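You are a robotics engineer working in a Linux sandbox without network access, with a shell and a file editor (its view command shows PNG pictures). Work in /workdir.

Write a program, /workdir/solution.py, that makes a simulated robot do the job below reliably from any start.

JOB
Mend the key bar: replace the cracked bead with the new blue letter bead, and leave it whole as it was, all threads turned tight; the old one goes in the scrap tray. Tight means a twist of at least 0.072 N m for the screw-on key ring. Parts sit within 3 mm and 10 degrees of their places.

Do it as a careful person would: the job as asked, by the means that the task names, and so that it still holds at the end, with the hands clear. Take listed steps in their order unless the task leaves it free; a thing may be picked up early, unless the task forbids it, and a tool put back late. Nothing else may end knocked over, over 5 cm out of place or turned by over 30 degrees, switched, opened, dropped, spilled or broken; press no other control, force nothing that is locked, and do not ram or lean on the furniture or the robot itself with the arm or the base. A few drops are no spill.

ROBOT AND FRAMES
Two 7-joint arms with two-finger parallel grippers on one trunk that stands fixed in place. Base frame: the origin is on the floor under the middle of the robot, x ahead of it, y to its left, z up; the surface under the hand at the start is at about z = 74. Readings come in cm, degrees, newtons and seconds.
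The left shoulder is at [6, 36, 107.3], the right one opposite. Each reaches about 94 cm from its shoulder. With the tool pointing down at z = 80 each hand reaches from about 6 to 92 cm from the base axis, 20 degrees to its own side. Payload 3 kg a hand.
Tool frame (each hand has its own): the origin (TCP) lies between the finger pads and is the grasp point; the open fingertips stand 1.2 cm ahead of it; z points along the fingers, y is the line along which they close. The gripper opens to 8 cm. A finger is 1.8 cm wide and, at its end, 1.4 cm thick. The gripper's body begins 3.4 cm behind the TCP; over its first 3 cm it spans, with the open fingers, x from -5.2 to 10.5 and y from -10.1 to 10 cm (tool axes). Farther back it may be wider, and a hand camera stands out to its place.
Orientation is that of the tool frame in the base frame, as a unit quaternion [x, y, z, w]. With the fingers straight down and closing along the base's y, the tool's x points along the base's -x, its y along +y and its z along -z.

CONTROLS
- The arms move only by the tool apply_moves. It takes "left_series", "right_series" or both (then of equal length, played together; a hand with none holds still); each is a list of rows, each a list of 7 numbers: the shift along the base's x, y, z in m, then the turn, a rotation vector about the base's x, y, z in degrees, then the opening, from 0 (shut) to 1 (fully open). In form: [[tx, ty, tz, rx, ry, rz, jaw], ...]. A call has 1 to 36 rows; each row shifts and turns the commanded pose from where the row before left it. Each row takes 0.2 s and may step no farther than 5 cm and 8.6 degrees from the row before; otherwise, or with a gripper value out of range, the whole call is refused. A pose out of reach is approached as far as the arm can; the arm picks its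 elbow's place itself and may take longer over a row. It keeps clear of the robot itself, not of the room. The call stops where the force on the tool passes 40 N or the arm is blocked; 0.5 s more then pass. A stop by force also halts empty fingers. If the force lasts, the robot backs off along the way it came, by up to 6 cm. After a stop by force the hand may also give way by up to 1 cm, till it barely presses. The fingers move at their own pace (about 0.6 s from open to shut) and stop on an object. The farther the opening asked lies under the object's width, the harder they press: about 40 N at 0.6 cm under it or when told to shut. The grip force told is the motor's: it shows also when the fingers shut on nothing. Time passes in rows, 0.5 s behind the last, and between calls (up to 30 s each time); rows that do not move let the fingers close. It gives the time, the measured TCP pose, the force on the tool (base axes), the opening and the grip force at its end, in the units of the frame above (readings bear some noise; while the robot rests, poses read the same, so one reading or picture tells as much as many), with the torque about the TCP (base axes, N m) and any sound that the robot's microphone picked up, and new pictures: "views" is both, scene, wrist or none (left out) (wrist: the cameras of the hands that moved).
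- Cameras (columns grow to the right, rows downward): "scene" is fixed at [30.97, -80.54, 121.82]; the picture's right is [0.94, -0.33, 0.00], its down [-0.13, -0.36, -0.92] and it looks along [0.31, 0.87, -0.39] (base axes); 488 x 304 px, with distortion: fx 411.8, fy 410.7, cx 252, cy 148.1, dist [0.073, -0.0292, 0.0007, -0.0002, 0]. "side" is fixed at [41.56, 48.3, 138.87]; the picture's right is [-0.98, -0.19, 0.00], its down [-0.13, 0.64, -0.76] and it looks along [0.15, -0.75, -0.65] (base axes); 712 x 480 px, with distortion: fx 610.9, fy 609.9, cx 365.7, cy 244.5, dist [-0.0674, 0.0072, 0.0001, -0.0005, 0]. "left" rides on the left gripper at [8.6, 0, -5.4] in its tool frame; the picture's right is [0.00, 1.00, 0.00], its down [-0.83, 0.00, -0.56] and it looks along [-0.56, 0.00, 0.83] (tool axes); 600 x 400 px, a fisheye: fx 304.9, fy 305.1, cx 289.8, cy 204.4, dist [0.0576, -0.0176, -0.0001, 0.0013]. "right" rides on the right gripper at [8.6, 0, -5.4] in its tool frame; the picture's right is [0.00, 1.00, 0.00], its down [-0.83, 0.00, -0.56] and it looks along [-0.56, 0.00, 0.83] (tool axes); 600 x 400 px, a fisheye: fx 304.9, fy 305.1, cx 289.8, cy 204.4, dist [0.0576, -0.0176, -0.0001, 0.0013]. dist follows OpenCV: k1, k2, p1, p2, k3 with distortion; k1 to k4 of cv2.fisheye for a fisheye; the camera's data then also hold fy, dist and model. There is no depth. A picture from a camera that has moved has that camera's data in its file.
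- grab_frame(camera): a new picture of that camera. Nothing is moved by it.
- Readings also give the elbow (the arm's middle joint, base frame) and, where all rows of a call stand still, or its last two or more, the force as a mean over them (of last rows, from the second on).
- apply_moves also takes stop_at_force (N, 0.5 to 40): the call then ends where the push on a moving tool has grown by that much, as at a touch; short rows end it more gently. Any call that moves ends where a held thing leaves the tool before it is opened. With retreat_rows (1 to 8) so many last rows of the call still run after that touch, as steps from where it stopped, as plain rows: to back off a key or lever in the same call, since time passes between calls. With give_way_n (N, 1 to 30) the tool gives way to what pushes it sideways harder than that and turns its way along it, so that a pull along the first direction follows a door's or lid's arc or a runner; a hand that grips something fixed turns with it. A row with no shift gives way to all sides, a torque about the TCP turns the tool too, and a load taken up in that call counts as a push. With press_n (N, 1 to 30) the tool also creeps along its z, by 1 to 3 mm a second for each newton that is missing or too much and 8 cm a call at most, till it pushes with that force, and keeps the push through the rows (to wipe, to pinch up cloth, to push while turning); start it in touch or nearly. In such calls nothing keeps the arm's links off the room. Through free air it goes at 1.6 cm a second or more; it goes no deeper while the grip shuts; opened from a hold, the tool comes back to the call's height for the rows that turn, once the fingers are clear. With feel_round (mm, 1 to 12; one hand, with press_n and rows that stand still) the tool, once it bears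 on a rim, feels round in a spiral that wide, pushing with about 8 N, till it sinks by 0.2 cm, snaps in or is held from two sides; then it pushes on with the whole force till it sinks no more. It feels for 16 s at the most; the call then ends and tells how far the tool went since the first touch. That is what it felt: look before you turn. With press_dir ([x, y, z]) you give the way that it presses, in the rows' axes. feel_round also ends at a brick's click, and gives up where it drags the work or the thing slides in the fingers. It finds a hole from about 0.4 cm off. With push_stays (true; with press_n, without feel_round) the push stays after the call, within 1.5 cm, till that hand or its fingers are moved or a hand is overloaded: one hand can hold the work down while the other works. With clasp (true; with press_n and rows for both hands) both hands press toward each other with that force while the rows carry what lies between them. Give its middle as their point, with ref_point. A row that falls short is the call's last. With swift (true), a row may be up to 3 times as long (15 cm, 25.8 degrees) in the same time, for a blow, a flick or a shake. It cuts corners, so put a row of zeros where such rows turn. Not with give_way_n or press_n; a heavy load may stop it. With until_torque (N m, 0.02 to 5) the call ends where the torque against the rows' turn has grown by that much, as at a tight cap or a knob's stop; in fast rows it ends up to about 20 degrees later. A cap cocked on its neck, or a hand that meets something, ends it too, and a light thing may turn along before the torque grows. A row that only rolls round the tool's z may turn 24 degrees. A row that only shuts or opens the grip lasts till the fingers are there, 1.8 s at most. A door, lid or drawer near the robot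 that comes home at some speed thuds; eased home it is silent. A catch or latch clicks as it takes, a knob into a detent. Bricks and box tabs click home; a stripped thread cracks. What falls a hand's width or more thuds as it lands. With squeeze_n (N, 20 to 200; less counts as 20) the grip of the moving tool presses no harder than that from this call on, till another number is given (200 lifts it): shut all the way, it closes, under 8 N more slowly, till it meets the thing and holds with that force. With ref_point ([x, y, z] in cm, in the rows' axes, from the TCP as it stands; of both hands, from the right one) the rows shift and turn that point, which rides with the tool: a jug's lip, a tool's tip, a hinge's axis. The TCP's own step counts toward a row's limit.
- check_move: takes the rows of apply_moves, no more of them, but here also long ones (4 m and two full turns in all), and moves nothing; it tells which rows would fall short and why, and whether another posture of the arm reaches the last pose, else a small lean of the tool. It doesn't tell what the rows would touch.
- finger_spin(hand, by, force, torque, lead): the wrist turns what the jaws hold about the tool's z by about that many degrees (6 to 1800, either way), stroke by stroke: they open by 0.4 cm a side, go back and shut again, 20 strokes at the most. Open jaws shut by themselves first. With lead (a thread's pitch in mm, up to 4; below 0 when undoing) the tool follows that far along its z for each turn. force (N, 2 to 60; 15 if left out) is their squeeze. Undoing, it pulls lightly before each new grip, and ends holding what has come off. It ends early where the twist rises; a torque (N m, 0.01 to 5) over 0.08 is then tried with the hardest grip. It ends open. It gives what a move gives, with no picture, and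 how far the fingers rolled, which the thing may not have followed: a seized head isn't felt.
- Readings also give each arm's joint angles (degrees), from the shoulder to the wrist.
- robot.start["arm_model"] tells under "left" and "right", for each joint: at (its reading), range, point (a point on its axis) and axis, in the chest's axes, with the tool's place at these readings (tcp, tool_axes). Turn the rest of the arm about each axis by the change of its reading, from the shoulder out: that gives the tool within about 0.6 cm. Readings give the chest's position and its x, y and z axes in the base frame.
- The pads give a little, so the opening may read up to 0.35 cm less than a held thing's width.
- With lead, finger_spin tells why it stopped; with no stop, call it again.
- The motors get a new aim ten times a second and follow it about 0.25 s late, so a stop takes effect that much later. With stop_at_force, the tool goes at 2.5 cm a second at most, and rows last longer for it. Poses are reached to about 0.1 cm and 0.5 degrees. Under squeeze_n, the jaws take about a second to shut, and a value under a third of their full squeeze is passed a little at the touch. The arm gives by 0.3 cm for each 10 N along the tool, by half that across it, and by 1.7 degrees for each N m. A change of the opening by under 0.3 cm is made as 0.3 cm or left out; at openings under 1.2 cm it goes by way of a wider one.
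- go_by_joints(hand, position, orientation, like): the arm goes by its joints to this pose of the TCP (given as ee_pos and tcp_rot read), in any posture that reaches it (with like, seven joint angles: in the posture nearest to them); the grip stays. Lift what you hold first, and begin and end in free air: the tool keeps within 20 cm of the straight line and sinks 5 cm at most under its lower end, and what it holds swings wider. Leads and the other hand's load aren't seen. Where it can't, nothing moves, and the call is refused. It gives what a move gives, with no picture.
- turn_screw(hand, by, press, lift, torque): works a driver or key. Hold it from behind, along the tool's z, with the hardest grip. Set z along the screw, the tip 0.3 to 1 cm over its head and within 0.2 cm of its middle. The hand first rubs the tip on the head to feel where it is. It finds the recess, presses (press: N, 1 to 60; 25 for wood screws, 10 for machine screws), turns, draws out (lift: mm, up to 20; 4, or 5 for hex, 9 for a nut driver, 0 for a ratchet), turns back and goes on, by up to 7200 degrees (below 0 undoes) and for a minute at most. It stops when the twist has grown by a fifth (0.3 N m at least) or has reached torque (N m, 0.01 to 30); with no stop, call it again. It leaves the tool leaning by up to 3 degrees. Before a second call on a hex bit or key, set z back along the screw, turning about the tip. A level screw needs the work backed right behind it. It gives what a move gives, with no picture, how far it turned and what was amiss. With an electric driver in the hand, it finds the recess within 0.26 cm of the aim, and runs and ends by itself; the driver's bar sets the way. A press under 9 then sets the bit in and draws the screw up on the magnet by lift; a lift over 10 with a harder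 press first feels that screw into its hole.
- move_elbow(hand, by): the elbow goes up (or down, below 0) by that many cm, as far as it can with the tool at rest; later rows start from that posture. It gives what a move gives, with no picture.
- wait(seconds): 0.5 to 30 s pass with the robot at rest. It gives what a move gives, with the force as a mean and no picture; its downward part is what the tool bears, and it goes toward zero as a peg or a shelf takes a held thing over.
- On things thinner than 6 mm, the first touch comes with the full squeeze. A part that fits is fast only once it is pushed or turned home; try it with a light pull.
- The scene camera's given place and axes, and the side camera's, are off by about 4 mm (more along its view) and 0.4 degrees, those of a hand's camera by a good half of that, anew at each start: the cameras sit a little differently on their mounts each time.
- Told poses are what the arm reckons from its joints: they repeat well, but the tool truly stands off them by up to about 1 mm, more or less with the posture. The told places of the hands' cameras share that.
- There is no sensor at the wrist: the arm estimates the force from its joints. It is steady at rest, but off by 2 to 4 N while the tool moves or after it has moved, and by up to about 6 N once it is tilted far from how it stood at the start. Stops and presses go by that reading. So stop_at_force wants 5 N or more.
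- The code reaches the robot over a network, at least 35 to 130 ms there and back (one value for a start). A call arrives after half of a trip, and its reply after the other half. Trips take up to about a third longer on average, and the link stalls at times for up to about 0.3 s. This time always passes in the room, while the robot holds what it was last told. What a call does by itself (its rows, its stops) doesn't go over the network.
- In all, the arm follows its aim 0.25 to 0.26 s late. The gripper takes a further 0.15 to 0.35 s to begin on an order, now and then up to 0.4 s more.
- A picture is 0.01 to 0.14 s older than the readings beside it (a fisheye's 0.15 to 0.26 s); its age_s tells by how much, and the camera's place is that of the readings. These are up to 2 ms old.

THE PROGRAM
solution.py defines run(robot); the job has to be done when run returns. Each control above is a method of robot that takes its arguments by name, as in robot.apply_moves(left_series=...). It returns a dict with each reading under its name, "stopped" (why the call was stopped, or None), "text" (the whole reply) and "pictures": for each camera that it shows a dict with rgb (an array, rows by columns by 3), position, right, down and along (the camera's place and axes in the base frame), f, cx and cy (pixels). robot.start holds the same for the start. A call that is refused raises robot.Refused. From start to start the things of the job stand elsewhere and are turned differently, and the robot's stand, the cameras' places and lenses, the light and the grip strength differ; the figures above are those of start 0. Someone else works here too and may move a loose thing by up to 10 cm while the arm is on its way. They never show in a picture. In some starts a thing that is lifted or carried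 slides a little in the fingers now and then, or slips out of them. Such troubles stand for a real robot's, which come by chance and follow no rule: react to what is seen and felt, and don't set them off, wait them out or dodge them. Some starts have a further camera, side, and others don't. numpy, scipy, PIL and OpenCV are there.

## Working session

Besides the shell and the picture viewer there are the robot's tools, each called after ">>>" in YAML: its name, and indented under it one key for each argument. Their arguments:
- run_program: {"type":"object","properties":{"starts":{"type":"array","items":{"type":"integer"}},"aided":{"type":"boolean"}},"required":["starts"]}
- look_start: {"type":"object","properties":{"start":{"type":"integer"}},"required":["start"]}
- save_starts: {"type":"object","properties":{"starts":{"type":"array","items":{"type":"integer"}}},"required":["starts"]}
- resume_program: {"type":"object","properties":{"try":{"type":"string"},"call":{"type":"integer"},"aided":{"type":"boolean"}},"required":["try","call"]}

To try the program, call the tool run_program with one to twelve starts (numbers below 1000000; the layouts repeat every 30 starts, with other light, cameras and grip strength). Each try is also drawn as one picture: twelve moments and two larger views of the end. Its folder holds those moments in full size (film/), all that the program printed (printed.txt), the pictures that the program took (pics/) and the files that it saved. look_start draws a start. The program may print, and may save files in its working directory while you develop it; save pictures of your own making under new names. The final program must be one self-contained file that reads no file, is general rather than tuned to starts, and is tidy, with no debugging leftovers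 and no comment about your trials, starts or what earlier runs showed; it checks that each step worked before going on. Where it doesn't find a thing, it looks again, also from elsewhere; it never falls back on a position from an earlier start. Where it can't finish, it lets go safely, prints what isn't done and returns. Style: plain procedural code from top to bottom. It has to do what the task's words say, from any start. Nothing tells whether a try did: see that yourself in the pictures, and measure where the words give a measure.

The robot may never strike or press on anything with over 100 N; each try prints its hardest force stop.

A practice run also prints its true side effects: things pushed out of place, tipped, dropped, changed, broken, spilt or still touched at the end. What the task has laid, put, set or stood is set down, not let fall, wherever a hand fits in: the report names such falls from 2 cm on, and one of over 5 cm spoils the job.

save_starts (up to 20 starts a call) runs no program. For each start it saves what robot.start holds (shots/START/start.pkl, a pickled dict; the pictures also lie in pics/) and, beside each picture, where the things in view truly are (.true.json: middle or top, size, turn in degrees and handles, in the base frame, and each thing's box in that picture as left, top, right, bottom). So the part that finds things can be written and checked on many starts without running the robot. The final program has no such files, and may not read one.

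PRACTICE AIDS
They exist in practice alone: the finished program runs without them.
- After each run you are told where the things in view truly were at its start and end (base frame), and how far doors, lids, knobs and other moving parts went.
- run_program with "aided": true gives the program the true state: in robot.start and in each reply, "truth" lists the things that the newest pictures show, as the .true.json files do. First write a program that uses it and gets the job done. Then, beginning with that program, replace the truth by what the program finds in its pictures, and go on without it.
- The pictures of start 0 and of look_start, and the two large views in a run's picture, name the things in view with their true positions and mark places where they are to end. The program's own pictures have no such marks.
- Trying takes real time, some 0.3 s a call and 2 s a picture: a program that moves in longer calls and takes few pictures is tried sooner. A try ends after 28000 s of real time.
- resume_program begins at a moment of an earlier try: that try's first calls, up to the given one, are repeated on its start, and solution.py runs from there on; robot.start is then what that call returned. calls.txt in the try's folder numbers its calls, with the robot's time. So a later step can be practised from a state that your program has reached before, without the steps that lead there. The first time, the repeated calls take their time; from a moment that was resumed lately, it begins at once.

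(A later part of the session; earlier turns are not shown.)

>>> run_program:
  starts: [3,6,11,14,16,17,7,19,4,9]
  aided: true

```text
start 3: the program ran to its end; ended at 415 s after 393 calls; force stops 0; side effects: none; picture: runs/012_start3/film.png
truly, at the start (base frame, cm): flower bead middle [78.5, -6.5, 77.6], turned -90.0 degrees; letter bead middle [78.5, -6.5, 78.8], turned -90.0 degrees; letter bead middle [78.5, -6.5, 80.2], turned -90.0 degrees; letter bead middle [78.5, -6.5, 81.6], turned -90.0 degrees; letter bead middle [87.9, -7.6, 74.7], turned -20.0 degrees; letter bead middle [78.5, -6.5, 84.4], turned -90.0 degrees; star bead middle [78.6, -6.5, 85.5], turned -90.0 degrees; screw-on key ring middle [78.5, -6.6, 88.0], turned -90.0 degrees; cracked bead middle [78.5, -6.5, 83.0], turned -90.0 degrees; scrap tray top [75.2, 2.6, 74.4], turned 38.0 degrees; capsule cup middle [65.5, -44.0, 75.3], turned -90.0 degrees; capsule cup middle [64.5, -52.5, 75.3], turned -90.0 degrees; scrap tray middle [75.2, 2.6, 75.1], turned 38.0 degrees; capsule cup middle [75.0, -44.0, 75.3], turned -90.0 degrees; spare bead middle [75.5, -28.8, 75.6], turned -86.0 degrees; felt bead board middle [75.5, -26.5, 74.5], turned -90.0 degrees
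truly, at the end (base frame, cm): bead bar middle [78.5, -6.5, 81.0], turned -87.0 degrees; flower bead middle [78.5, -6.5, 77.6], turned -87.0 degrees; letter bead middle [78.5, -6.5, 78.8], turned -87.0 degrees; letter bead middle [78.5, -6.5, 80.2], turned -87.0 degrees; letter bead middle [78.5, -6.5, 81.6], turned -87.0 degrees; letter bead middle [87.9, -7.6, 74.7], turned -20.0 degrees; letter bead middle [63.9, -12.9, 74.7], turned -87.0 degrees; star bead middle [66.6, -0.9, 74.4], turned -86.0 degrees; screw-on key ring middle [65.5, -7.0, 76.0], turned -5.0 degrees; cracked bead middle [75.2, 3.0, 75.1], turned 160.0 degrees; scrap tray top [75.2, 2.6, 74.4], turned 38.0 degrees; capsule cup middle [65.5, -44.0, 75.3], turned -90.0 degrees; capsule cup middle [64.5, -52.5, 75.3], turned -90.0 degrees
Stopped: the new bead could not be picked up.
Not done: thread the new bead; put the red bead back; put the star bead back; screw the key ring on tight.

start 6: the program ran to its end; ended at 276 s after 218 calls; force stops 0; side effects: none; picture: runs/012_start6/film.png
truly, at the start (base frame, cm): bead bar middle [78.5, -6.5, 81.0], turned -90.0 degrees; flower bead middle [78.5, -6.5, 77.6], turned -90.0 degrees; letter bead middle [78.5, -6.5, 78.8], turned -90.0 degrees; letter bead middle [78.5, -6.5, 80.2], turned -90.0 degrees; letter bead middle [78.5, -6.5, 81.6], turned -90.0 degrees; letter bead middle [90.8, -15.8, 74.7], turned -104.0 degrees; letter bead middle [78.5, -6.5, 84.4], turned -90.0 degrees; star bead middle [78.6, -6.5, 85.5], turned -90.0 degrees; screw-on key ring middle [78.5, -6.6, 88.0], turned -90.0 degrees; cracked bead middle [78.5, -6.5, 83.0], turned -90.0 degrees; scrap tray top [85.3, -1.1, 74.4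], turned 98.0 degrees; spare bead middle [75.5, -28.8, 75.6], turned -86.0 degrees; capsule cup middle [65.5, -44.0, 75.3], turned -90.0 degrees; felt bead board middle [75.5, -26.5, 74.5], turned -90.0 degrees; spare bead middle [75.5, -19.6, 75.6], turned -89.0 degrees; capsule cup middle [75.0, -44.0, 75.3], turned -90.0 degrees
truly, at the end (base frame, cm): bead bar middle [78.5, -6.5, 81.0], turned -86.0 degrees; flower bead middle [78.5, -6.5, 77.6], turned -86.0 degrees; letter bead middle [78.5, -6.5, 78.8], turned -86.0 degrees; letter bead middle [78.5, -6.5, 80.2], turned -86.0 degrees; letter bead middle [78.5, -6.5, 81.6], turned -86.0 degrees; letter bead middle [90.8, -15.8, 74.7], turned -104.0 degrees; letter bead middle [66.5, -12.3, 74.7], turned -87.0 degrees; star bead middle [67.7, 0.5, 74.4], turned -86.0 degrees; screw-on key ring middle [65.6, -7.1, 76.0], turned -10.0 degrees; cracked bead middle [69.1, 6.5, 74.7], turned -180.0 degrees; scrap tray top [85.3, -1.1, 74.4], turned 98.0 degrees; capsule cup middle [65.5, -44.0, 75.3], turned -90.0 degrees; capsule cup middle [64.5, -52.5, 75.3], turned -90.0 degrees
Stopped: the scrap tray is out of reach.
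Not done: lay it in the scrap tray; thread the new bead; put the red bead back; put the star bead back; screw the key ring on tight.

start 11: the program ran to its end; ended at 418 s after 452 calls; force stops 0; side effects: none; picture: runs/012_start11/film.png
truly, at the start (base frame, cm): bead bar middle [73.5, -6.5, 81.0], turned -90.0 degrees; flower bead middle [73.5, -6.5, 77.6], turned -90.0 degrees; letter bead middle [73.5, -6.5, 78.8], turned -90.0 degrees; letter bead middle [73.5, -6.5, 80.2], turned -90.0 degrees; letter bead middle [73.5, -6.5, 81.6], turned -90.0 degrees; letter bead middle [87.1, -0.8, 74.7], turned -139.0 degrees; letter bead middle [73.5, -6.5, 84.4], turned -90.0 degrees; star bead middle [73.6, -6.5, 85.5], turned -90.0 degrees; screw-on key ring middle [73.5, -6.6, 88.0], turned -90.0 degrees; cracked bead middle [73.5, -6.5, 83.0], turned -90.0 degrees; scrap tray top [71.5, 13.5, 74.4], turned -90.0 degrees; spare bead middle [70.5, -19.6, 75.6], turned -89.0 degrees; spare bead middle [70.5, -28.8, 75.6], turned -86.0 degrees; felt bead board middle [70.5, -26.5, 74.5], turned -90.0 degrees; capsule cup middle [60.5, -44.0, 75.3], turned -90.0 degrees; scrap tray middle [71.5, 13.5, 75.1], turned -90.0 degrees
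truly, at the end (base frame, cm): bead bar middle [73.5, -6.5, 81.0], turned -86.0 degrees; flower bead middle [73.5, -6.5, 77.6], turned -84.0 degrees; letter bead middle [73.5, -6.5, 78.8], turned -84.0 degrees; letter bead middle [73.5, -6.5, 80.2], turned -84.0 degrees; letter bead middle [73.5, -6.5, 81.6], turned -84.0 degrees; letter bead middle [87.1, -0.8, 74.7], turned -139.0 degrees; letter bead middle [68.1, 5.6, 74.7], turned -84.0 degrees; star bead middle [62.7, 0.6, 74.4], turned -83.0 degrees; screw-on key ring middle [60.6, -6.0, 76.0], turned -18.0 degrees; cracked bead middle [71.9, 13.4, 75.1], turned -178.0 degrees; scrap tray top [71.5, 13.5, 74.4], turned -90.0 degrees; capsule cup middle [60.5, -44.0, 75.3], turned -90.0 degrees; capsule cup middle [59.5, -52.5, 75.3], turned -90.0 degrees
Stopped: the new bead could not be picked up.
Not done: thread the new bead; put the red bead back; put the star bead back; screw the key ring on tight.

start 14: the program ran to its end; ended at 166 s after 139 calls; force stops 0; side effects: none; picture: runs/012_start14/film.png
truly, at the start (base frame, cm): bead bar middle [73.5, -1.5, 81.0], turned -90.0 degrees; flower bead middle [73.5, -1.5, 77.6], turned -90.0 degrees; letter bead middle [73.5, -1.5, 78.8], turned -90.0 degrees; letter bead middle [73.5, -1.5, 80.2], turned -90.0 degrees; letter bead middle [73.5, -1.5, 81.6], turned -90.0 degrees; letter bead middle [83.3, 3.5, 74.7], turned -137.0 degrees; letter bead middle [73.5, -1.5, 84.4], turned -90.0 degrees; star bead middle [73.6, -1.5, 85.5], turned -90.0 degrees; screw-on key ring middle [73.5, -1.6, 88.0], turned -90.0 degrees; cracked bead middle [73.5, -1.5, 83.0], turned -90.0 degrees; scrap tray top [71.5, 18.5, 74.4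], turned -90.0 degrees; spare bead middle [70.5, -14.6, 75.6], turned -89.0 degrees; spare bead middle [70.5, -23.8, 75.6], turned -86.0 degrees; felt bead board middle [70.5, -21.5, 74.5], turned -90.0 degrees; capsule cup middle [60.5, -39.0, 75.3], turned -90.0 degrees; scrap tray middle [71.5, 18.5, 75.1], turned -90.0 degrees
truly, at the end (base frame, cm): bead bar middle [73.5, -1.5, 81.0], turned -87.0 degrees; flower bead middle [73.5, -1.5, 77.6], turned -87.0 degrees; letter bead middle [73.5, -1.5, 78.8], turned -87.0 degrees; letter bead middle [73.5, -1.5, 80.2], turned -87.0 degrees; letter bead middle [73.5, -1.5, 81.6], turned -87.0 degrees; letter bead middle [83.3, 3.5, 74.7], turned -137.0 degrees; letter bead middle [73.5, -1.5, 84.4], turned -87.0 degrees; star bead middle [73.6, -1.5, 85.5], turned -88.0 degrees; screw-on key ring middle [86.1, 13.4, 74.6], turned 135.0 degrees; cracked bead middle [73.5, -1.5, 83.0], turned -87.0 degrees; scrap tray top [71.5, 18.5, 74.4], turned -90.0 degrees; capsule cup middle [60.5, -39.0, 75.3], turned -90.0 degrees; capsule cup middle [59.5, -47.5, 75.3], turned -90.0 degrees; capsule cup middle [70.0, -39.0, 75.3], turned -90.0 degrees
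Stopped: the key ring could not be gripped on the bar.
Not done: take the cracked bead off; lay it in the scrap tray; thread the new bead; put the red bead back; put the star bead back; screw the key ring on tight.

start 16: the program ran to its end; ended at 377 s after 285 calls; force stops 1, the hardest at 40 N; side effects: none; picture: runs/012_start16/film.png
truly, at the start (base frame, cm): bead bar middle [68.5, -6.5, 81.0], turned -90.0 degrees; flower bead middle [68.5, -6.5, 77.6], turned -90.0 degrees; letter bead middle [68.5, -6.5, 78.8], turned -90.0 degrees; letter bead middle [68.5, -6.5, 80.2], turned -90.0 degrees; letter bead middle [68.5, -6.5, 81.6], turned -90.0 degrees; letter bead middle [73.7, -4.0, 74.7], turned 67.0 degrees; letter bead middle [68.5, -6.5, 84.4], turned -90.0 degrees; star bead middle [68.6, -6.5, 85.5], turned -90.0 degrees; screw-on key ring middle [68.5, -6.6, 88.0], turned -90.0 degrees; cracked bead middle [68.5, -6.5, 83.0], turned -90.0 degrees; scrap tray top [66.5, 13.5, 74.4], turned -90.0 degrees; spare bead middle [65.5, -28.8, 75.6], turned -86.0 degrees; scrap tray middle [66.5, 13.5, 75.1], turned -90.0 degrees; spare bead middle [65.5, -19.6, 75.6], turned -89.0 degrees; felt bead board middle [65.5, -26.5, 74.5], turned -90.0 degrees; capsule cup middle [55.5, -44.0, 75.3], turned -90.0 degrees
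truly, at the end (base frame, cm): bead bar middle [68.5, -6.5, 81.0], turned -87.0 degrees; flower bead middle [68.5, -6.5, 77.6], turned -86.0 degrees; letter bead middle [68.5, -6.5, 78.8], turned -86.0 degrees; letter bead middle [68.5, -6.5, 80.2], turned -86.0 degrees; letter bead middle [68.5, -6.5, 81.6], turned -86.0 degrees; letter bead middle [57.5, 0.4, 74.7], turned 100.0 degrees; letter bead middle [55.9, -6.0, 74.7], turned -88.0 degrees; star bead middle [69.2, 6.6, 74.4], turned -84.0 degrees; screw-on key ring middle [62.6, 5.5, 76.0], turned -3.0 degrees; cracked bead middle [66.5, 13.9, 75.1], turned 179.0 degrees; scrap tray top [66.6, 13.8, 74.4], turned -91.0 degrees; capsule cup middle [55.5, -44.0, 75.3], turned -90.0 degrees; capsule cup middle [54.5, -52.5, 75.3], turned -90.0 degrees; spare bead middle [65.5, -28.8, 75.6], turned -86.0 degrees; capsule cup middle [65.0, -44.0, 75.3], turned -90.0 degrees; felt bead board middle [65.5, -26.5, 74.5], turned -90.0 degrees
Stopped: the new bead is not to be found.
Not done: thread the new bead; put the red bead back; put the star bead back; screw the key ring on tight.

start 17: the program ran to its end; ended at 648 s after 473 calls; force stops 0; side effects: none; picture: runs/012_start17/film.png
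truly, at the start (base frame, cm): bead bar middle [58.5, -11.5, 81.0], turned -90.0 degrees; flower bead middle [58.5, -11.5, 77.6], turned -90.0 degrees; letter bead middle [58.5, -11.5, 78.8], turned -90.0 degrees; letter bead middle [58.5, -11.5, 80.2], turned -90.0 degrees; letter bead middle [58.5, -11.5, 81.6], turned -90.0 degrees; letter bead middle [58.1, -18.6, 74.7], turned 171.0 degrees; letter bead middle [58.5, -11.5, 84.4], turned -90.0 degrees; star bead middle [58.6, -11.5, 85.5], turned -90.0 degrees; screw-on key ring middle [58.5, -11.6, 88.0], turned -90.0 degrees; cracked bead middle [58.5, -11.5, 83.0], turned -90.0 degrees; scrap tray top [56.5, 8.5, 74.4], turned -90.0 degrees; scrap tray middle [56.5, 8.5, 75.1], turned -90.0 degrees; spare bead middle [55.5, -33.8, 75.6], turned -86.0 degrees; spare bead middle [55.5, -24.6, 75.6], turned -89.0 degrees; felt bead board middle [55.5, -31.5, 74.5], turned -90.0 degrees; capsule cup middle [55.0, -49.0, 75.3], turned -90.0 degrees
truly, at the end (base frame, cm): bead bar middle [58.5, -11.5, 81.0], turned -92.0 degrees; flower bead middle [58.5, -11.5, 77.6], turned -93.0 degrees; letter bead middle [58.5, -11.5, 78.8], turned -93.0 degrees; letter bead middle [58.5, -11.5, 80.2], turned -93.0 degrees; letter bead middle [58.5, -11.5, 81.6], turned -93.0 degrees; letter bead middle [58.5, -11.5, 83.0], turned -2.0 degrees; letter bead middle [58.5, -11.5, 84.4], turned -94.0 degrees; star bead middle [58.6, -11.5, 85.5], turned -93.0 degrees; screw-on key ring middle [58.5, -11.5, 88.0], turned -95.0 degrees; cracked bead middle [56.3, 8.3, 75.1], turned -180.0 degrees; scrap tray top [56.5, 8.5, 74.4], turned -90.0 degrees; spare bead middle [55.5, -33.8, 75.6], turned -86.0 degrees; capsule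 cup middle [45.5, -49.0, 75.3], turned -90.0 degrees; felt bead board middle [55.5, -31.5, 74.5], turned -90.0 degrees; spare bead middle [55.5, -24.6, 75.6], turned -89.0 degrees; capsule cup middle [55.0, -49.0, 75.3], turned -90.0 degrees
The key bar is mended.

start 7: the program ran to its end; ended at 177 s after 145 calls; force stops 0; side effects: none; picture: runs/012_start7/film.png
truly, at the start (base frame, cm): bead bar middle [68.5, -21.5, 81.0], turned -90.0 degrees; flower bead middle [68.5, -21.5, 77.6], turned -90.0 degrees; letter bead middle [68.5, -21.5, 78.8], turned -90.0 degrees; letter bead middle [68.5, -21.5, 80.2], turned -90.0 degrees; letter bead middle [68.5, -21.5, 81.6], turned -90.0 degrees; letter bead middle [58.1, -17.5, 74.7], turned 67.0 degrees; letter bead middle [68.5, -21.5, 84.4], turned -90.0 degrees; star bead middle [68.6, -21.5, 85.5], turned -90.0 degrees; screw-on key ring middle [68.5, -21.6, 88.0], turned -90.0 degrees; cracked bead middle [68.5, -21.5, 83.0], turned -90.0 degrees; scrap tray top [66.5, -1.5, 74.4], turned -90.0 degrees; spare bead middle [65.5, -43.8, 75.6], turned -86.0 degrees; spare bead middle [65.5, -34.6, 75.6], turned -89.0 degrees; felt bead board middle [65.5, -41.5, 74.5], turned -90.0 degrees; capsule cup middle [55.5, -59.0, 75.3], turned -90.0 degrees; scrap tray middle [66.5, -1.5, 75.1], turned -90.0 degrees
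truly, at the end (base frame, cm): bead bar middle [68.5, -21.5, 81.0], turned -87.0 degrees; flower bead middle [68.5, -21.5, 77.6], turned -87.0 degrees; letter bead middle [68.5, -21.5, 78.8], turned -87.0 degrees; letter bead middle [68.5, -21.5, 80.2], turned -87.0 degrees; letter bead middle [68.5, -21.5, 81.6], turned -87.0 degrees; letter bead middle [58.1, -17.5, 74.7], turned 67.0 degrees; letter bead middle [68.5, -21.5, 84.4], turned -87.0 degrees; star bead middle [68.6, -21.5, 85.5], turned -87.0 degrees; screw-on key ring middle [77.8, -18.8, 76.0], turned 47.0 degrees; cracked bead middle [68.5, -21.5, 83.0], turned -87.0 degrees; scrap tray top [66.5, -1.5, 74.4], turned -90.0 degrees; spare bead middle [65.5, -34.6, 75.6], turned -89.0 degrees; spare bead middle [65.5, -43.8, 75.6], turned -86.0 degrees; felt bead board middle [65.5, -41.5, 74.5], turned -90.0 degrees; capsule cup middle [55.5, -59.0, 75.3], turned -90.0 degrees
Stopped: the key ring could not be gripped on the bar.
Not done: take the cracked bead off; lay it in the scrap tray; thread the new bead; put the red bead back; put the star bead back; screw the key ring on tight.

start 19: the program ran to its end; ended at 640 s after 464 calls; force stops 0; side effects: none; picture: runs/012_start19/film.png
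truly, at the start (base frame, cm): bead bar middle [63.5, -6.5, 81.0], turned -90.0 degrees; flower bead middle [63.5, -6.5, 77.6], turned -90.0 degrees; letter bead middle [63.5, -6.5, 78.8], turned -90.0 degrees; letter bead middle [63.5, -6.5, 80.2], turned -90.0 degrees; letter bead middle [63.5, -6.5, 81.6], turned -90.0 degrees; letter bead middle [50.4, -34.0, 75.6], turned 150.0 degrees; letter bead middle [63.5, -6.5, 84.4], turned -90.0 degrees; star bead middle [63.6, -6.5, 85.5], turned -90.0 degrees; screw-on key ring middle [63.5, -6.6, 88.0], turned -90.0 degrees; cracked bead middle [63.5, -6.5, 83.0], turned -90.0 degrees; scrap tray top [61.5, 13.5, 74.4], turned -90.0 degrees; spare bead middle [51.3, -30.3, 75.6], turned -90.0 degrees; spare bead middle [51.9, -21.1, 75.6], turned -93.0 degrees; felt bead board middle [51.4, -28.0, 74.5], turned -94.0 degrees; capsule cup middle [50.5, -44.0, 75.3], turned -90.0 degrees; capsule cup middle [60.0, -44.0, 75.3], turned -90.0 degrees
truly, at the end (base frame, cm): bead bar middle [63.5, -6.5, 81.0], turned -92.0 degrees; flower bead middle [63.5, -6.6, 77.6], turned -90.0 degrees; letter bead middle [63.5, -6.6, 78.8], turned -90.0 degrees; letter bead middle [63.5, -6.6, 80.2], turned -90.0 degrees; letter bead middle [63.5, -6.6, 81.6], turned -89.0 degrees; letter bead middle [63.5, -6.6, 83.0], turned -177.0 degrees; letter bead middle [63.5, -6.6, 84.4], turned -88.0 degrees; star bead middle [63.6, -6.6, 85.5], turned -84.0 degrees; screw-on key ring middle [63.5, -6.6, 88.0], turned -86.0 degrees; cracked bead middle [61.5, 13.7, 75.1], turned -180.0 degrees; scrap tray top [61.5, 13.5, 74.4], turned -90.0 degrees; spare bead middle [51.3, -30.3, 75.6], turned -90.0 degrees; capsule cup middle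 [50.5, -44.0, 75.3], turned -90.0 degrees; felt bead board middle [51.4, -28.0, 74.5], turned -94.0 degrees; spare bead middle [51.9, -21.1, 75.6], turned -93.0 degrees; capsule cup middle [49.5, -52.5, 75.3], turned -90.0 degrees
The key bar is mended.

start 4: the program ran to its end; ended at 184 s after 156 calls; force stops 0; side effects: none; picture: runs/012_start4/film.png
truly, at the start (base frame, cm): flower bead middle [78.5, -1.5, 77.6], turned -90.0 degrees; letter bead middle [78.5, -1.5, 78.8], turned -90.0 degrees; letter bead middle [78.5, -1.5, 80.2], turned -90.0 degrees; letter bead middle [78.5, -1.5, 81.6], turned -90.0 degrees; letter bead middle [81.3, -19.4, 75.6], turned 5.0 degrees; letter bead middle [78.5, -1.5, 84.4], turned -90.0 degrees; star bead middle [78.6, -1.5, 85.5], turned -90.0 degrees; screw-on key ring middle [78.5, -1.6, 88.0], turned -90.0 degrees; cracked bead middle [78.5, -1.5, 83.0], turned -90.0 degrees; scrap tray top [76.5, 18.5, 74.4], turned -90.0 degrees; capsule cup middle [65.5, -39.0, 75.3], turned -90.0 degrees; spare bead middle [71.3, -21.8, 75.6], turned -112.0 degrees; capsule cup middle [75.0, -39.0, 75.3], turned -90.0 degrees; capsule cup middle [64.5, -47.5, 75.3], turned -90.0 degrees; felt bead board middle [72.3, -19.7, 74.5], turned -116.0 degrees; capsule cup middle [74.0, -47.5, 75.3], turned -90.0 degrees
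truly, at the end (base frame, cm): flower bead middle [78.2, -2.2, 78.1], turned -117.0 degrees; letter bead middle [78.0, -2.5, 79.2], turned -117.0 degrees; letter bead middle [77.8, -2.9, 80.5], turned -138.0 degrees; letter bead middle [77.6, -3.4, 81.8], turned -140.0 degrees; letter bead middle [81.3, -19.4, 75.6], turned 5.0 degrees; letter bead middle [77.2, -4.2, 84.5], turned -146.0 degrees; star bead middle [77.1, -4.6, 85.6], turned -143.0 degrees; screw-on key ring middle [76.6, -5.2, 88.4], turned 3.0 degrees; cracked bead middle [77.4, -3.8, 83.2], turned -145.0 degrees; scrap tray top [76.5, 18.5, 74.4], turned -90.0 degrees; capsule cup middle [65.5, -39.0, 75.3], turned -90.0 degrees; capsule cup middle [64.5, -47.5, 75.3], turned -90.0 degrees
Stopped: the key ring could not be gripped on the bar.
Not done: take the cracked bead off; lay it in the scrap tray; thread the new bead; put the red bead back; put the star bead back; screw the key ring on tight.

start 9: the program ran to its end; ended at 742 s after 515 calls; force stops 0; side effects: none; picture: runs/012_start9/film.png
truly, at the start (base frame, cm): bead bar middle [78.5, -1.5, 81.0], turned -90.0 degrees; flower bead middle [78.5, -1.5, 77.6], turned -90.0 degrees; letter bead middle [78.5, -1.5, 78.8], turned -90.0 degrees; letter bead middle [78.5, -1.5, 80.2], turned -90.0 degrees; letter bead middle [78.5, -1.5, 81.6], turned -90.0 degrees; letter bead middle [71.7, -4.5, 74.7], turned 157.0 degrees; letter bead middle [78.5, -1.5, 84.4], turned -90.0 degrees; star bead middle [78.6, -1.5, 85.5], turned -90.0 degrees; screw-on key ring middle [78.5, -1.6, 88.0], turned -90.0 degrees; cracked bead middle [78.5, -1.5, 83.0], turned -90.0 degrees; scrap tray top [70.7, 4.7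, 74.4], turned 62.0 degrees; scrap tray middle [70.7, 4.7, 75.1], turned 62.0 degrees; spare bead middle [75.5, -23.8, 75.6], turned -86.0 degrees; spare bead middle [75.5, -14.6, 75.6], turned -89.0 degrees; capsule cup middle [65.5, -39.0, 75.3], turned -90.0 degrees; felt bead board middle [75.5, -21.5, 74.5], turned -90.0 degrees
truly, at the end (base frame, cm): bead bar middle [78.5, -1.5, 81.0], turned -92.0 degrees; flower bead middle [78.5, -1.5, 77.6], turned -90.0 degrees; letter bead middle [78.5, -1.5, 78.8], turned -90.0 degrees; letter bead middle [78.5, -1.5, 80.2], turned -90.0 degrees; letter bead middle [78.5, -1.5, 81.6], turned -90.0 degrees; letter bead middle [78.5, -1.4, 83.0], turned 180.0 degrees; letter bead middle [78.5, -1.4, 84.4], turned -91.0 degrees; star bead middle [78.6, -1.4, 85.5], turned -89.0 degrees; screw-on key ring middle [78.5, -1.5, 88.0], turned -94.0 degrees; cracked bead middle [70.7, 4.6, 75.1], turned -180.0 degrees; scrap tray top [70.7, 4.7, 74.4], turned 62.0 degrees; capsule cup middle [65.5, -39.0, 75.3], turned -90.0 degrees; capsule cup middle [64.5, -47.5, 75.3], turned -90.0 degrees
The key bar is mended.
```

```bash
cd /workdir; N=7 python3 dig.py 012 | cut -c1-170; for s in 14 7 4; do echo; grep -A9 -m1 "lift test" runs/012_start$s/log.txt | cut -c1-150 | head -9; done
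```

```text
012_start3  off2249 END be-87 fl-87 le-87 le-87 le-87 415s
     [351s#315] fit new [ 88.24  -7.81  73.66 -18.47] 1.3  ERR [ 0.34 -0.21 -0.34  1.53] tilt0
     [380s#351] fit new [ 88.22  -7.83  73.66 -14.15] 1.2  ERR [ 0.32 -0.23 -0.34  5.85] tilt0
     [408s#387] fit new [ 88.26  -7.86  73.62 -18.86] 1.1  ERR [ 0.36 -0.26 -0.38  1.14] tilt0
012_start4  END fl-117t19 le-117t19 184s
     [147s#122] STOP the held thing left the tool; the comma  [78.6, -1.68, 88.0] [1.2, -0.7, 2.8]
012_start6  off2248 END be-86 fl-86 le-86 le-86 le-86 276s
012_start7  END be-87 fl-87 le-87 le-87 le-87 le-87 st-87 cr-87 176s
     [149s#118] STOP  ['heard: thud'] [68.65, -21.52, 88.25] [-1.9, 2.5, -0.2]
012_start9  off2246 spin12@128 spin13@116 END be-92 fl-90 le-90 le-90 le-90 le180 le-91 st-89 sc-94 742s
     [412s#316] fit star [63.55 -7.96 73.54 21.81] 3.6  ERR [-0.15 -0.06 -0.46 -1.19] tilt0
     [430s#330] fit star [63.74 -7.95 73.15 24.07] 4.3  ERR [ 0.04 -0.05 -0.85  1.07] tilt0
     [479s#375] SLID aim star 0 0 [ 0.03  0.04 -1.25] yaw-86.0 tilt0 BAR 
012_start11  off2250 END be-86 fl-84 le-84 le-84 le-84 418s
     [239s#183] choice 202 0.8 [ 71.41  13.5   75.95   0.   -10.  ] 2.3 0.0
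012_start14  END be-87 fl-87 le-87 le-87 le-87 le-87 st-88 cr-87 166s
012_start16  off2250 END be-87 fl-86 le-86 le-86 le-86 377s
     [147s#117] setting ring 1.82 [-1.3, -0.5, 4.5]  HELD [ 0.1   0.06 -1.84] yaw-3.0 tilt0
     [224s#163] STOP the force on the tool passed its limit   [55.55, -6.06, 75.43] [-0.5, 0.9, 1.4]
     [280s#209] fit new [ 73.83  -4.03  73.63 -31.61] 3.7  ERR [ 0.13 -0.03 -0.37 -8.61] tilt90
     [295s#223] fit new [ 73.84  -4.    73.67 -30.19] 3.1  ERR [ 0.14 -0.   -0.33 -7.19] tilt90
     [295s#224] choice 2 77.4 [ 73.61  -4.41  75.67  59.81 -18.  ] 2.4 [-0.15  0.    1.07] 37.8
     [295s#225] choice 890 1.6 [ 74.28  -4.16  75.59 159.81 -10.  ] 3.0 [-0.3   0.    0.95] 0.0
     [312s#234] choice 72 0.2 [ 58.     0.46  75.59 189.81 -10.  ] 3.0 0.0
012_start17  off2248 spin12@113 spin13@98 END be-92 fl-93 le-93 le-93 le-93 le-2 le-94 st-93 sc-95 648s
     [269s#217] choice 2 1.1 [ 57.99 -19.18  75.67  77.66 -18.  ] 3.0 [-0.15  0.    1.07] 0.0
     [286s#226] choice 80 0.7 [ 45.64 -18.23  75.82 -12.34  44.  ] 3.0 0.0
012_start19  off2249 spin12@126 spin13@112 END be-92 fl-90 le-90 le-90 le-89 le-177 le-88 st-84 sc-86 640s

80 #60 lift test 0.5 0.49 1.41  HELD [ 0.14 -0.07 -1.64] yaw176.0 tilt1 BAR z75.7 yaw-87.0 tilt1
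91 #70 lift test 0.45 0.49 1.41  HELD [ 0.24 -0.04 -1.58] yaw-6.0 tilt1 BAR z75.7 yaw-87.0 tilt1
102 #80 lift test 0.45 0.52 1.41  HELD [ 0.2  -0.06 -1.64] yaw173.0 tilt1 BAR z75.7 yaw-87.0 tilt1
114 #90 lift test 0.55 0.53 1.41  HELD [ 0.19 -0.1  -1.7 ] yaw-11.0 tilt1 BAR z75.7 yaw-87.0 tilt1
125 #100 lift test 0.55 0.55 1.38  HELD [ 0.11 -0.06 -1.63] yaw167.0 tilt1 BAR z75.7 yaw-87.0 tilt1
136 #110 lift test 0.2 0.58 1.38  HELD [ 0.22 -0.03 -1.61] yaw-15.0 tilt1 BAR z75.2 yaw-87.0 tilt0
166 #137 right [('bead b', -87.0, 0, 75.2), ('flower', -87.0, 0, 77.2), ('letter', -87.0, 0, 78.1), ('letter', -87.0, 0, 79.5), ('letter', -87.0, 0, 8
166 #137 scene [('bead b', -87.0, 0, 75.2), ('flower', -87.0, 0, 77.2), ('letter', -87.0, 0, 78.1), ('letter', -87.0, 0, 79.5), ('letter', -87.0, 0, 8
166 #137 END

89 #66 lift test 0.6 0.58 1.43  HELD [ 0.14  0.03 -1.63] yaw179.0 tilt1 BAR z75.8 yaw-87.0 tilt1
101 #76 lift test 0.5 0.53 1.43  HELD [ 0.23 -0.02 -1.64] yaw-1.0 tilt1 BAR z75.7 yaw-87.0 tilt1
112 #86 lift test 0.55 0.52 1.43  HELD [ 0.23  0.06 -1.67] yaw178.0 tilt1 BAR z75.7 yaw-87.0 tilt1
123 #96 lift test 0.5 0.49 1.43  HELD [ 0.26  0.02 -1.66] yaw-2.0 tilt1 BAR z75.7 yaw-87.0 tilt1
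135 #106 lift test 0.6 0.53 1.43  HELD [ 0.24  0.01 -1.59] yaw177.0 tilt1 BAR z75.7 yaw-87.0 tilt1
146 #116 lift test 0.15 0.59 1.41  HELD [ 0.22  0.03 -1.54] yaw-3.0 tilt1 BAR z75.2 yaw-87.0 tilt0
149 #118 STOP  ['heard: thud'] [68.65, -21.52, 88.25] [-1.9, 2.5, -0.2]
176 #143 right [('bead b', -87.0, 0, 75.2), ('flower', -87.0, 0, 77.2), ('letter', -87.0, 0, 78.1), ('letter', -87.0, 0, 79.5), ('letter', -87.0, 0, 8
176 #143 scene [('bead b', -87.0, 0, 75.2), ('flower', -87.0, 0, 77.2), ('letter', -87.0, 0, 78.1), ('letter', -87.0, 0, 79.5), ('letter', -87.0, 0, 8

84 #66 lift test 0.5 0.53 1.39  HELD [ 0.09  0.06 -1.71] yaw-176.0 tilt1 BAR z75.7 yaw-87.0 tilt1
95 #76 lift test 0.55 0.54 1.39  HELD [ 0.26  0.09 -1.65] yaw4.0 tilt1 BAR z75.7 yaw-87.0 tilt1
106 #86 lift test 0.55 0.59 1.39  HELD [ 0.04 -0.01 -1.6 ] yaw-177.0 tilt1 BAR z75.8 yaw-87.0 tilt1
116 #96 lift test 0.55 0.53 1.39  HELD [ 0.23  0.1  -1.63] yaw3.0 tilt1 BAR z75.7 yaw-87.0 tilt1
127 #106 lift test 0.55 0.56 1.39  HELD [ 0.13  0.   -1.63] yaw-177.0 tilt1 BAR z75.8 yaw-87.0 tilt1
138 #116 lift test 0.15 0.54 1.39  HELD [ 0.17  0.02 -1.68] yaw3.0 tilt1 BAR z75.2 yaw-87.0 tilt0
147 #122 STOP stopped in row 7 (right hand): the held thing left the tool; the comma  [78.6, -1.68, 88.0] [1.2, -0.7, 2.8]
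150 #127 lift test 0.2 0.59 0.0  HELD [ 1.82 -1.55 -2.64] yaw6.0 tilt11
184 #154 right [('flower', -117.0, 19, 77.4), ('letter', -117.0, 19, 78.3)]
```

```bash
cd /workdir && ls && cat build.sh && cat dev/a_head.py dev/b_move.py
```

```text
__pycache__
build.sh
dev
dig.py
lg.sh
mont.py
pics
runs
shots
solution.py
start0
summ.py
v
#!/bin/bash
cd /workdir
if [ "$1" = final ]; then cat dev/[a-f]_*.py | grep -v '#DEV$' > solution.py
else cat dev/[a-f]_*.py dev/wrap.py $2 > solution.py; fi
python3 -m pyflakes solution.py 2>/dev/null; python3 -m py_compile solution.py; wc -l solution.py
"""Mend the key bar: swap its cracked bead for the new blue one.

Lengths are in cm, angles in degrees, all in the base frame. A part's pose is
(x, y, height of its underside, yaw). A hand's pose is (x, y, z, yaw, lean):
at yaw 0 its camera is on the robot's side, and a positive lean tips the
fingers toward the camera's side, which lifts the camera.
"""
import itertools
import math
import time

import cv2
import numpy as np
from scipy.optimize import least_squares
from scipy.spatial.transform import Rotation

TABLE = 74.0
BOARD = TABLE + 0.9
TRAY_FLOOR = TABLE + 0.4
TRAY_RIM = TABLE + 2.2
TRAY_HALF = np.array([5.0, 4.0])
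ROD_TOP = TABLE + 12.7
THREAD_START = TABLE + 12.35
SEAT = {'cracked': TABLE + 8.3, 'new': TABLE + 8.3, 'red': TABLE + 9.7, 'star': TABLE + 11.1, 'ring': TABLE + 12.0}
OVER_ROD = ROD_TOP + 2.9
TRAVEL = ROD_TOP + 6.0
HIGH = TABLE + 36.0
SURVEY = [(50, -26), (66, -26), (66, 0), (50, 0)]
REST = {'left': (42, 36), 'right': (42, -36)}

# For each part: hue, spread of hue and least saturation with the table taken as grey, the turn that
# leaves it looking the same, its width in the jaws and the TCP's height over its underside.
NAME = {'ring': 'key ring', 'star': 'star bead', 'red': 'red bead', 'cracked': 'cracked bead', 'new': 'new bead'}
CUBES = ('cracked', 'new', 'red')
COLOUR = {'ring': (42, 17, 0.3), 'star': (335, 20, 0.32), 'red': (357, 20, 0.42),
          'cracked': (208, 20, 0.43), 'new': (208, 20, 0.43)}
PERIOD = {'ring': 180, 'star': 72, **dict.fromkeys(CUBES, 90)}
WIDTH = {'ring': 1.41, 'star': 2.26, **dict.fromkeys(CUBES, 1.35)}
GRIP_HEIGHT = {'ring': 1.62, 'star': 1.36, **dict.fromkeys(CUBES, 1.45)}
OPEN = {'ring': 3.7, 'star': 3.7, **dict.fromkeys(CUBES, 3.0)}
STAR_OFF_CENTRE = 0.12
PITCH = 0.07
TIGHT = 0.11
TIGHTENING_TURN = 26
TIPPING = (-18, 44)
SEARCH = [(0, 0), (0.14, 0), (-0.14, 0), (0, 0.13), (0, -0.13), (0.28, 0), (-0.28, 0)]

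# Middle of a finger pad as the hand camera sees it with the jaws wide open, in the tool frame.
PAD = np.array([0.333, 4.382, 0.155])

state = {}


def circle(count, radius, first=0.0):
    angles = np.radians(first + np.arange(count) * 360 / count)
    return radius * np.stack([np.cos(angles), np.sin(angles)], axis=1)


def prism(outline, low, high):
    return np.array([[x, y, z] for x, y in outline for z in (low, high)])


def block(xs, ys, zs):
    return np.stack(np.meshgrid(xs, ys, zs), axis=-1).reshape(-1, 3)


# Points whose hull is each part's shape, and the directions in which outlines are compared.
CUBE = np.vstack([block((-1, 1), (-1, 1), (-1, 1)) * (0.57 + 0.13 * axis) for axis in np.eye(3)]) + (0, 0, 0.7)
HOOP = np.array([[(1.17 + a) * c, b, 2.57 + (1.17 + a) * s] for c, s in circle(28, 1) for a, b in circle(8, 0.19)])
SHAPE = {'ring': np.vstack([prism(circle(20, 0.71), 0, 1.38), HOOP]),
         'star': prism(circle(5, 1.29, -90), 0.17, 0.65), **dict.fromkeys(CUBES, CUBE)}
COMPASS = circle(24, 1)

# Points that fill the hand behind its fingers, in the tool frame: body, camera and wrist.
BODY = np.vstack([block(np.linspace(-3.5, 3.5, 6), np.linspace(-10.1, 10.1, 15), np.linspace(-9.4, -3.4, 5)),
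                  block(np.linspace(4.8, 10.5, 5), np.linspace(-3, 3, 5), np.linspace(-8.5, -4.2, 4)),
                  block(np.linspace(-6, 6, 9), np.linspace(-6, 6, 9), np.linspace(-22, -13, 4))])


def heading(yaw):
    return np.array([math.cos(math.radians(yaw)), math.sin(math.radians(yaw))])


def nearest(yaw, period, wanted):
    return yaw + period * round((wanted - yaw) / period)


def apart(a, b):
    return float(np.linalg.norm(np.asarray(a)[:2] - np.asarray(b)[:2]))


# ---------------------------------------------------------------- moving

def reading(name):
    return state['readings'][state['hand'] + '_' + name]


def tcp():
    return np.array(reading('ee_pos'), float)


def aim():
    return state['aim'][state['hand']].copy()


def attitude(yaw, lean):
    return Rotation.from_euler('ZY', [yaw, lean + 180], degrees=True)


def take_aim_from_readings(yaw_near):
    """Notes the measured pose as the commanded one, as the robot does after a stop."""
    turn = Rotation.from_quat(reading('tcp_rot'))
    yaw, lean, _ = (turn * attitude(0, 0).inv()).as_euler('ZYX', degrees=True)
    state['aim'][state['hand']] = np.array([*tcp(), nearest(yaw, 360, yaw_near), lean])
    state['turn'][state['hand']] = turn


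def rows_to(goal, gap, step, turn_step):
    """Rows along the straight way from the commanded pose to the goal, with shifts in whole tenths of a mm."""
    start, before = aim(), state['turn'][state['hand']]
    change = goal - start
    askew = (before * attitude(*start[3:]).inv()).as_rotvec()
    if np.abs(change[[0, 1, 2, 4]]).max() < 0.005 and abs(start[4]) < 0.01 and np.linalg.norm(askew) < 1e-4:
        turn_step = max(turn_step, 22.5)
    turn = np.linalg.norm(change[3:]) + math.degrees(np.linalg.norm(askew))
    count = max(1, math.ceil(np.linalg.norm(change[:3]) / step), math.ceil(turn / turn_step - 1e-6))
    shares = np.arange(count + 1) / count
    shifts = np.diff(np.round(np.outer(shares, change[:3]), 2), axis=0) / 100
    rows = []
    for share, shift in zip(shares[1:], shifts):
        after = Rotation.from_rotvec(askew * (1 - share)) * attitude(*(start + share * change)[3:])
        rows.append([*shift.round(4).tolist(), *(after * before.inv()).as_rotvec(degrees=True).tolist(), gap / 8])
        before = after
    return rows


def move(xy=None, z=None, yaw=None, lean=None, gap=None, step=3.0, guard=None):
    """Moves the hand straight; what is left out stays. Gives the reason for a stop, or None."""
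    hand, goal = state['hand'], aim()
    for index, value in ((slice(0, 2), xy), (2, z), (3, yaw), (4, lean)):
        if value is not None:
            goal[index] = value
    if gap is not None:
        state['gap'][hand] = float(gap)
    rows = rows_to(goal, state['gap'][hand], step, 8.0)
    options = {'stop_at_force': guard} if guard else {}
    start = aim()
    for first in range(0, len(rows), 36):
        reply = state['robot'].apply_moves(**{hand + '_series': rows[first:first + 36]}, **options)
        state['readings'].update(reply)
        if reply['stopped']:
            if 'as far along' in reply['stopped']:
                state['aim'][hand][2] = tcp()[2]
            else:
                take_aim_from_readings((start[3] + goal[3]) / 2)
            return reply['stopped']
    state['aim'][hand], state['turn'][hand] = goal, attitude(*goal[3:])
    return None


def go(**goal):
    """A move through free air, taken up again if it is interrupted."""
    for _ in range(3):
        if not move(**goal):
            return
    raise RuntimeError('the arm is blocked')


def lower(z, step=0.5):
    """Goes down by feel; tells whether the hand got there. A stop without a lasting push is passed over."""
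    for _ in range(3):
        stop = move(z=z, step=step, guard=7)
        if not stop or 'left the tool' in stop:
            return not stop
        touched = tcp()[2]
        if touched < z + 0.08:
            return True
        move(z=max(z, touched - 0.25), step=0.06, guard=7)
        if tcp()[2] > touched - 0.1:
            return False
    return False


def rise():
    if aim()[2] < TRAVEL - 0.05:
        go(z=TRAVEL)


def travel(xy, yaw=None, lean=0.0, gap=None):
    """Goes up, then across to a place over everything on the table."""
    rise()
    go(xy=xy, z=TRAVEL, yaw=yaw, lean=lean, gap=gap)


def settle(xy):
    """Brings the measured TCP onto xy, ending with a downward step like the descent that follows."""
    for _ in range(3):
        error = np.asarray(xy) - tcp()[:2]
        if np.linalg.norm(error) < 0.04:
            return
        z = aim()[2]
        go(xy=aim()[:2] + error, z=z + 0.15)
        go(z=z)


def holds(kind, slack=0.2):
    return -0.2 < reading('finger_gap') - WIDTH[kind] < slack


def shoulder():
    return state['shoulder'][state['hand']]


def bearing(xy):
    return math.degrees(math.atan2(xy[1] - shoulder()[1], xy[0] - shoulder()[0]))


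def easy_yaw():
    return 90 if state['hand'] == 'right' else -90


def within_reach(pose):
    """Whether the arm's lengths and its last joint allow this pose."""
    axis = attitude(*pose[3:]).apply([0, 0, 1])
    way = np.asarray(pose[:3]) - 20.7 * axis - shoulder()
    along = way @ axis
    low, high = state['roll_range'][state['hand']]
    return (math.hypot(along, np.linalg.norm(way - along * axis) - 8.8) < 71.8
            and low + 12 < (bearing(pose) - pose[3]) * np.sign(easy_yaw()) < high - 12)


def arm_agrees(pose):
    rows = rows_to(pose, state['gap'][state['hand']], 10.0, 30.0)
    return 'fall short' not in state['robot'].check_move(**{state['hand'] + '_series': rows})['text']


def rest():
    rise()
    if aim()[2] < HIGH - 8:
        go(xy=aim()[:2] - 12 * heading(bearing(aim())), z=HIGH - 8, lean=0)
    go(xy=REST[state['hand']], z=HIGH, yaw=0, lean=0, gap=8.0, step=4.0)


def use(hand):
    """Sends the working hand away and goes on with the other."""
    if hand != state['hand']:
        rest()
        state['hand'] = hand
        if hand not in state['lens']:
            survey(SURVEY[:1:-1])
```

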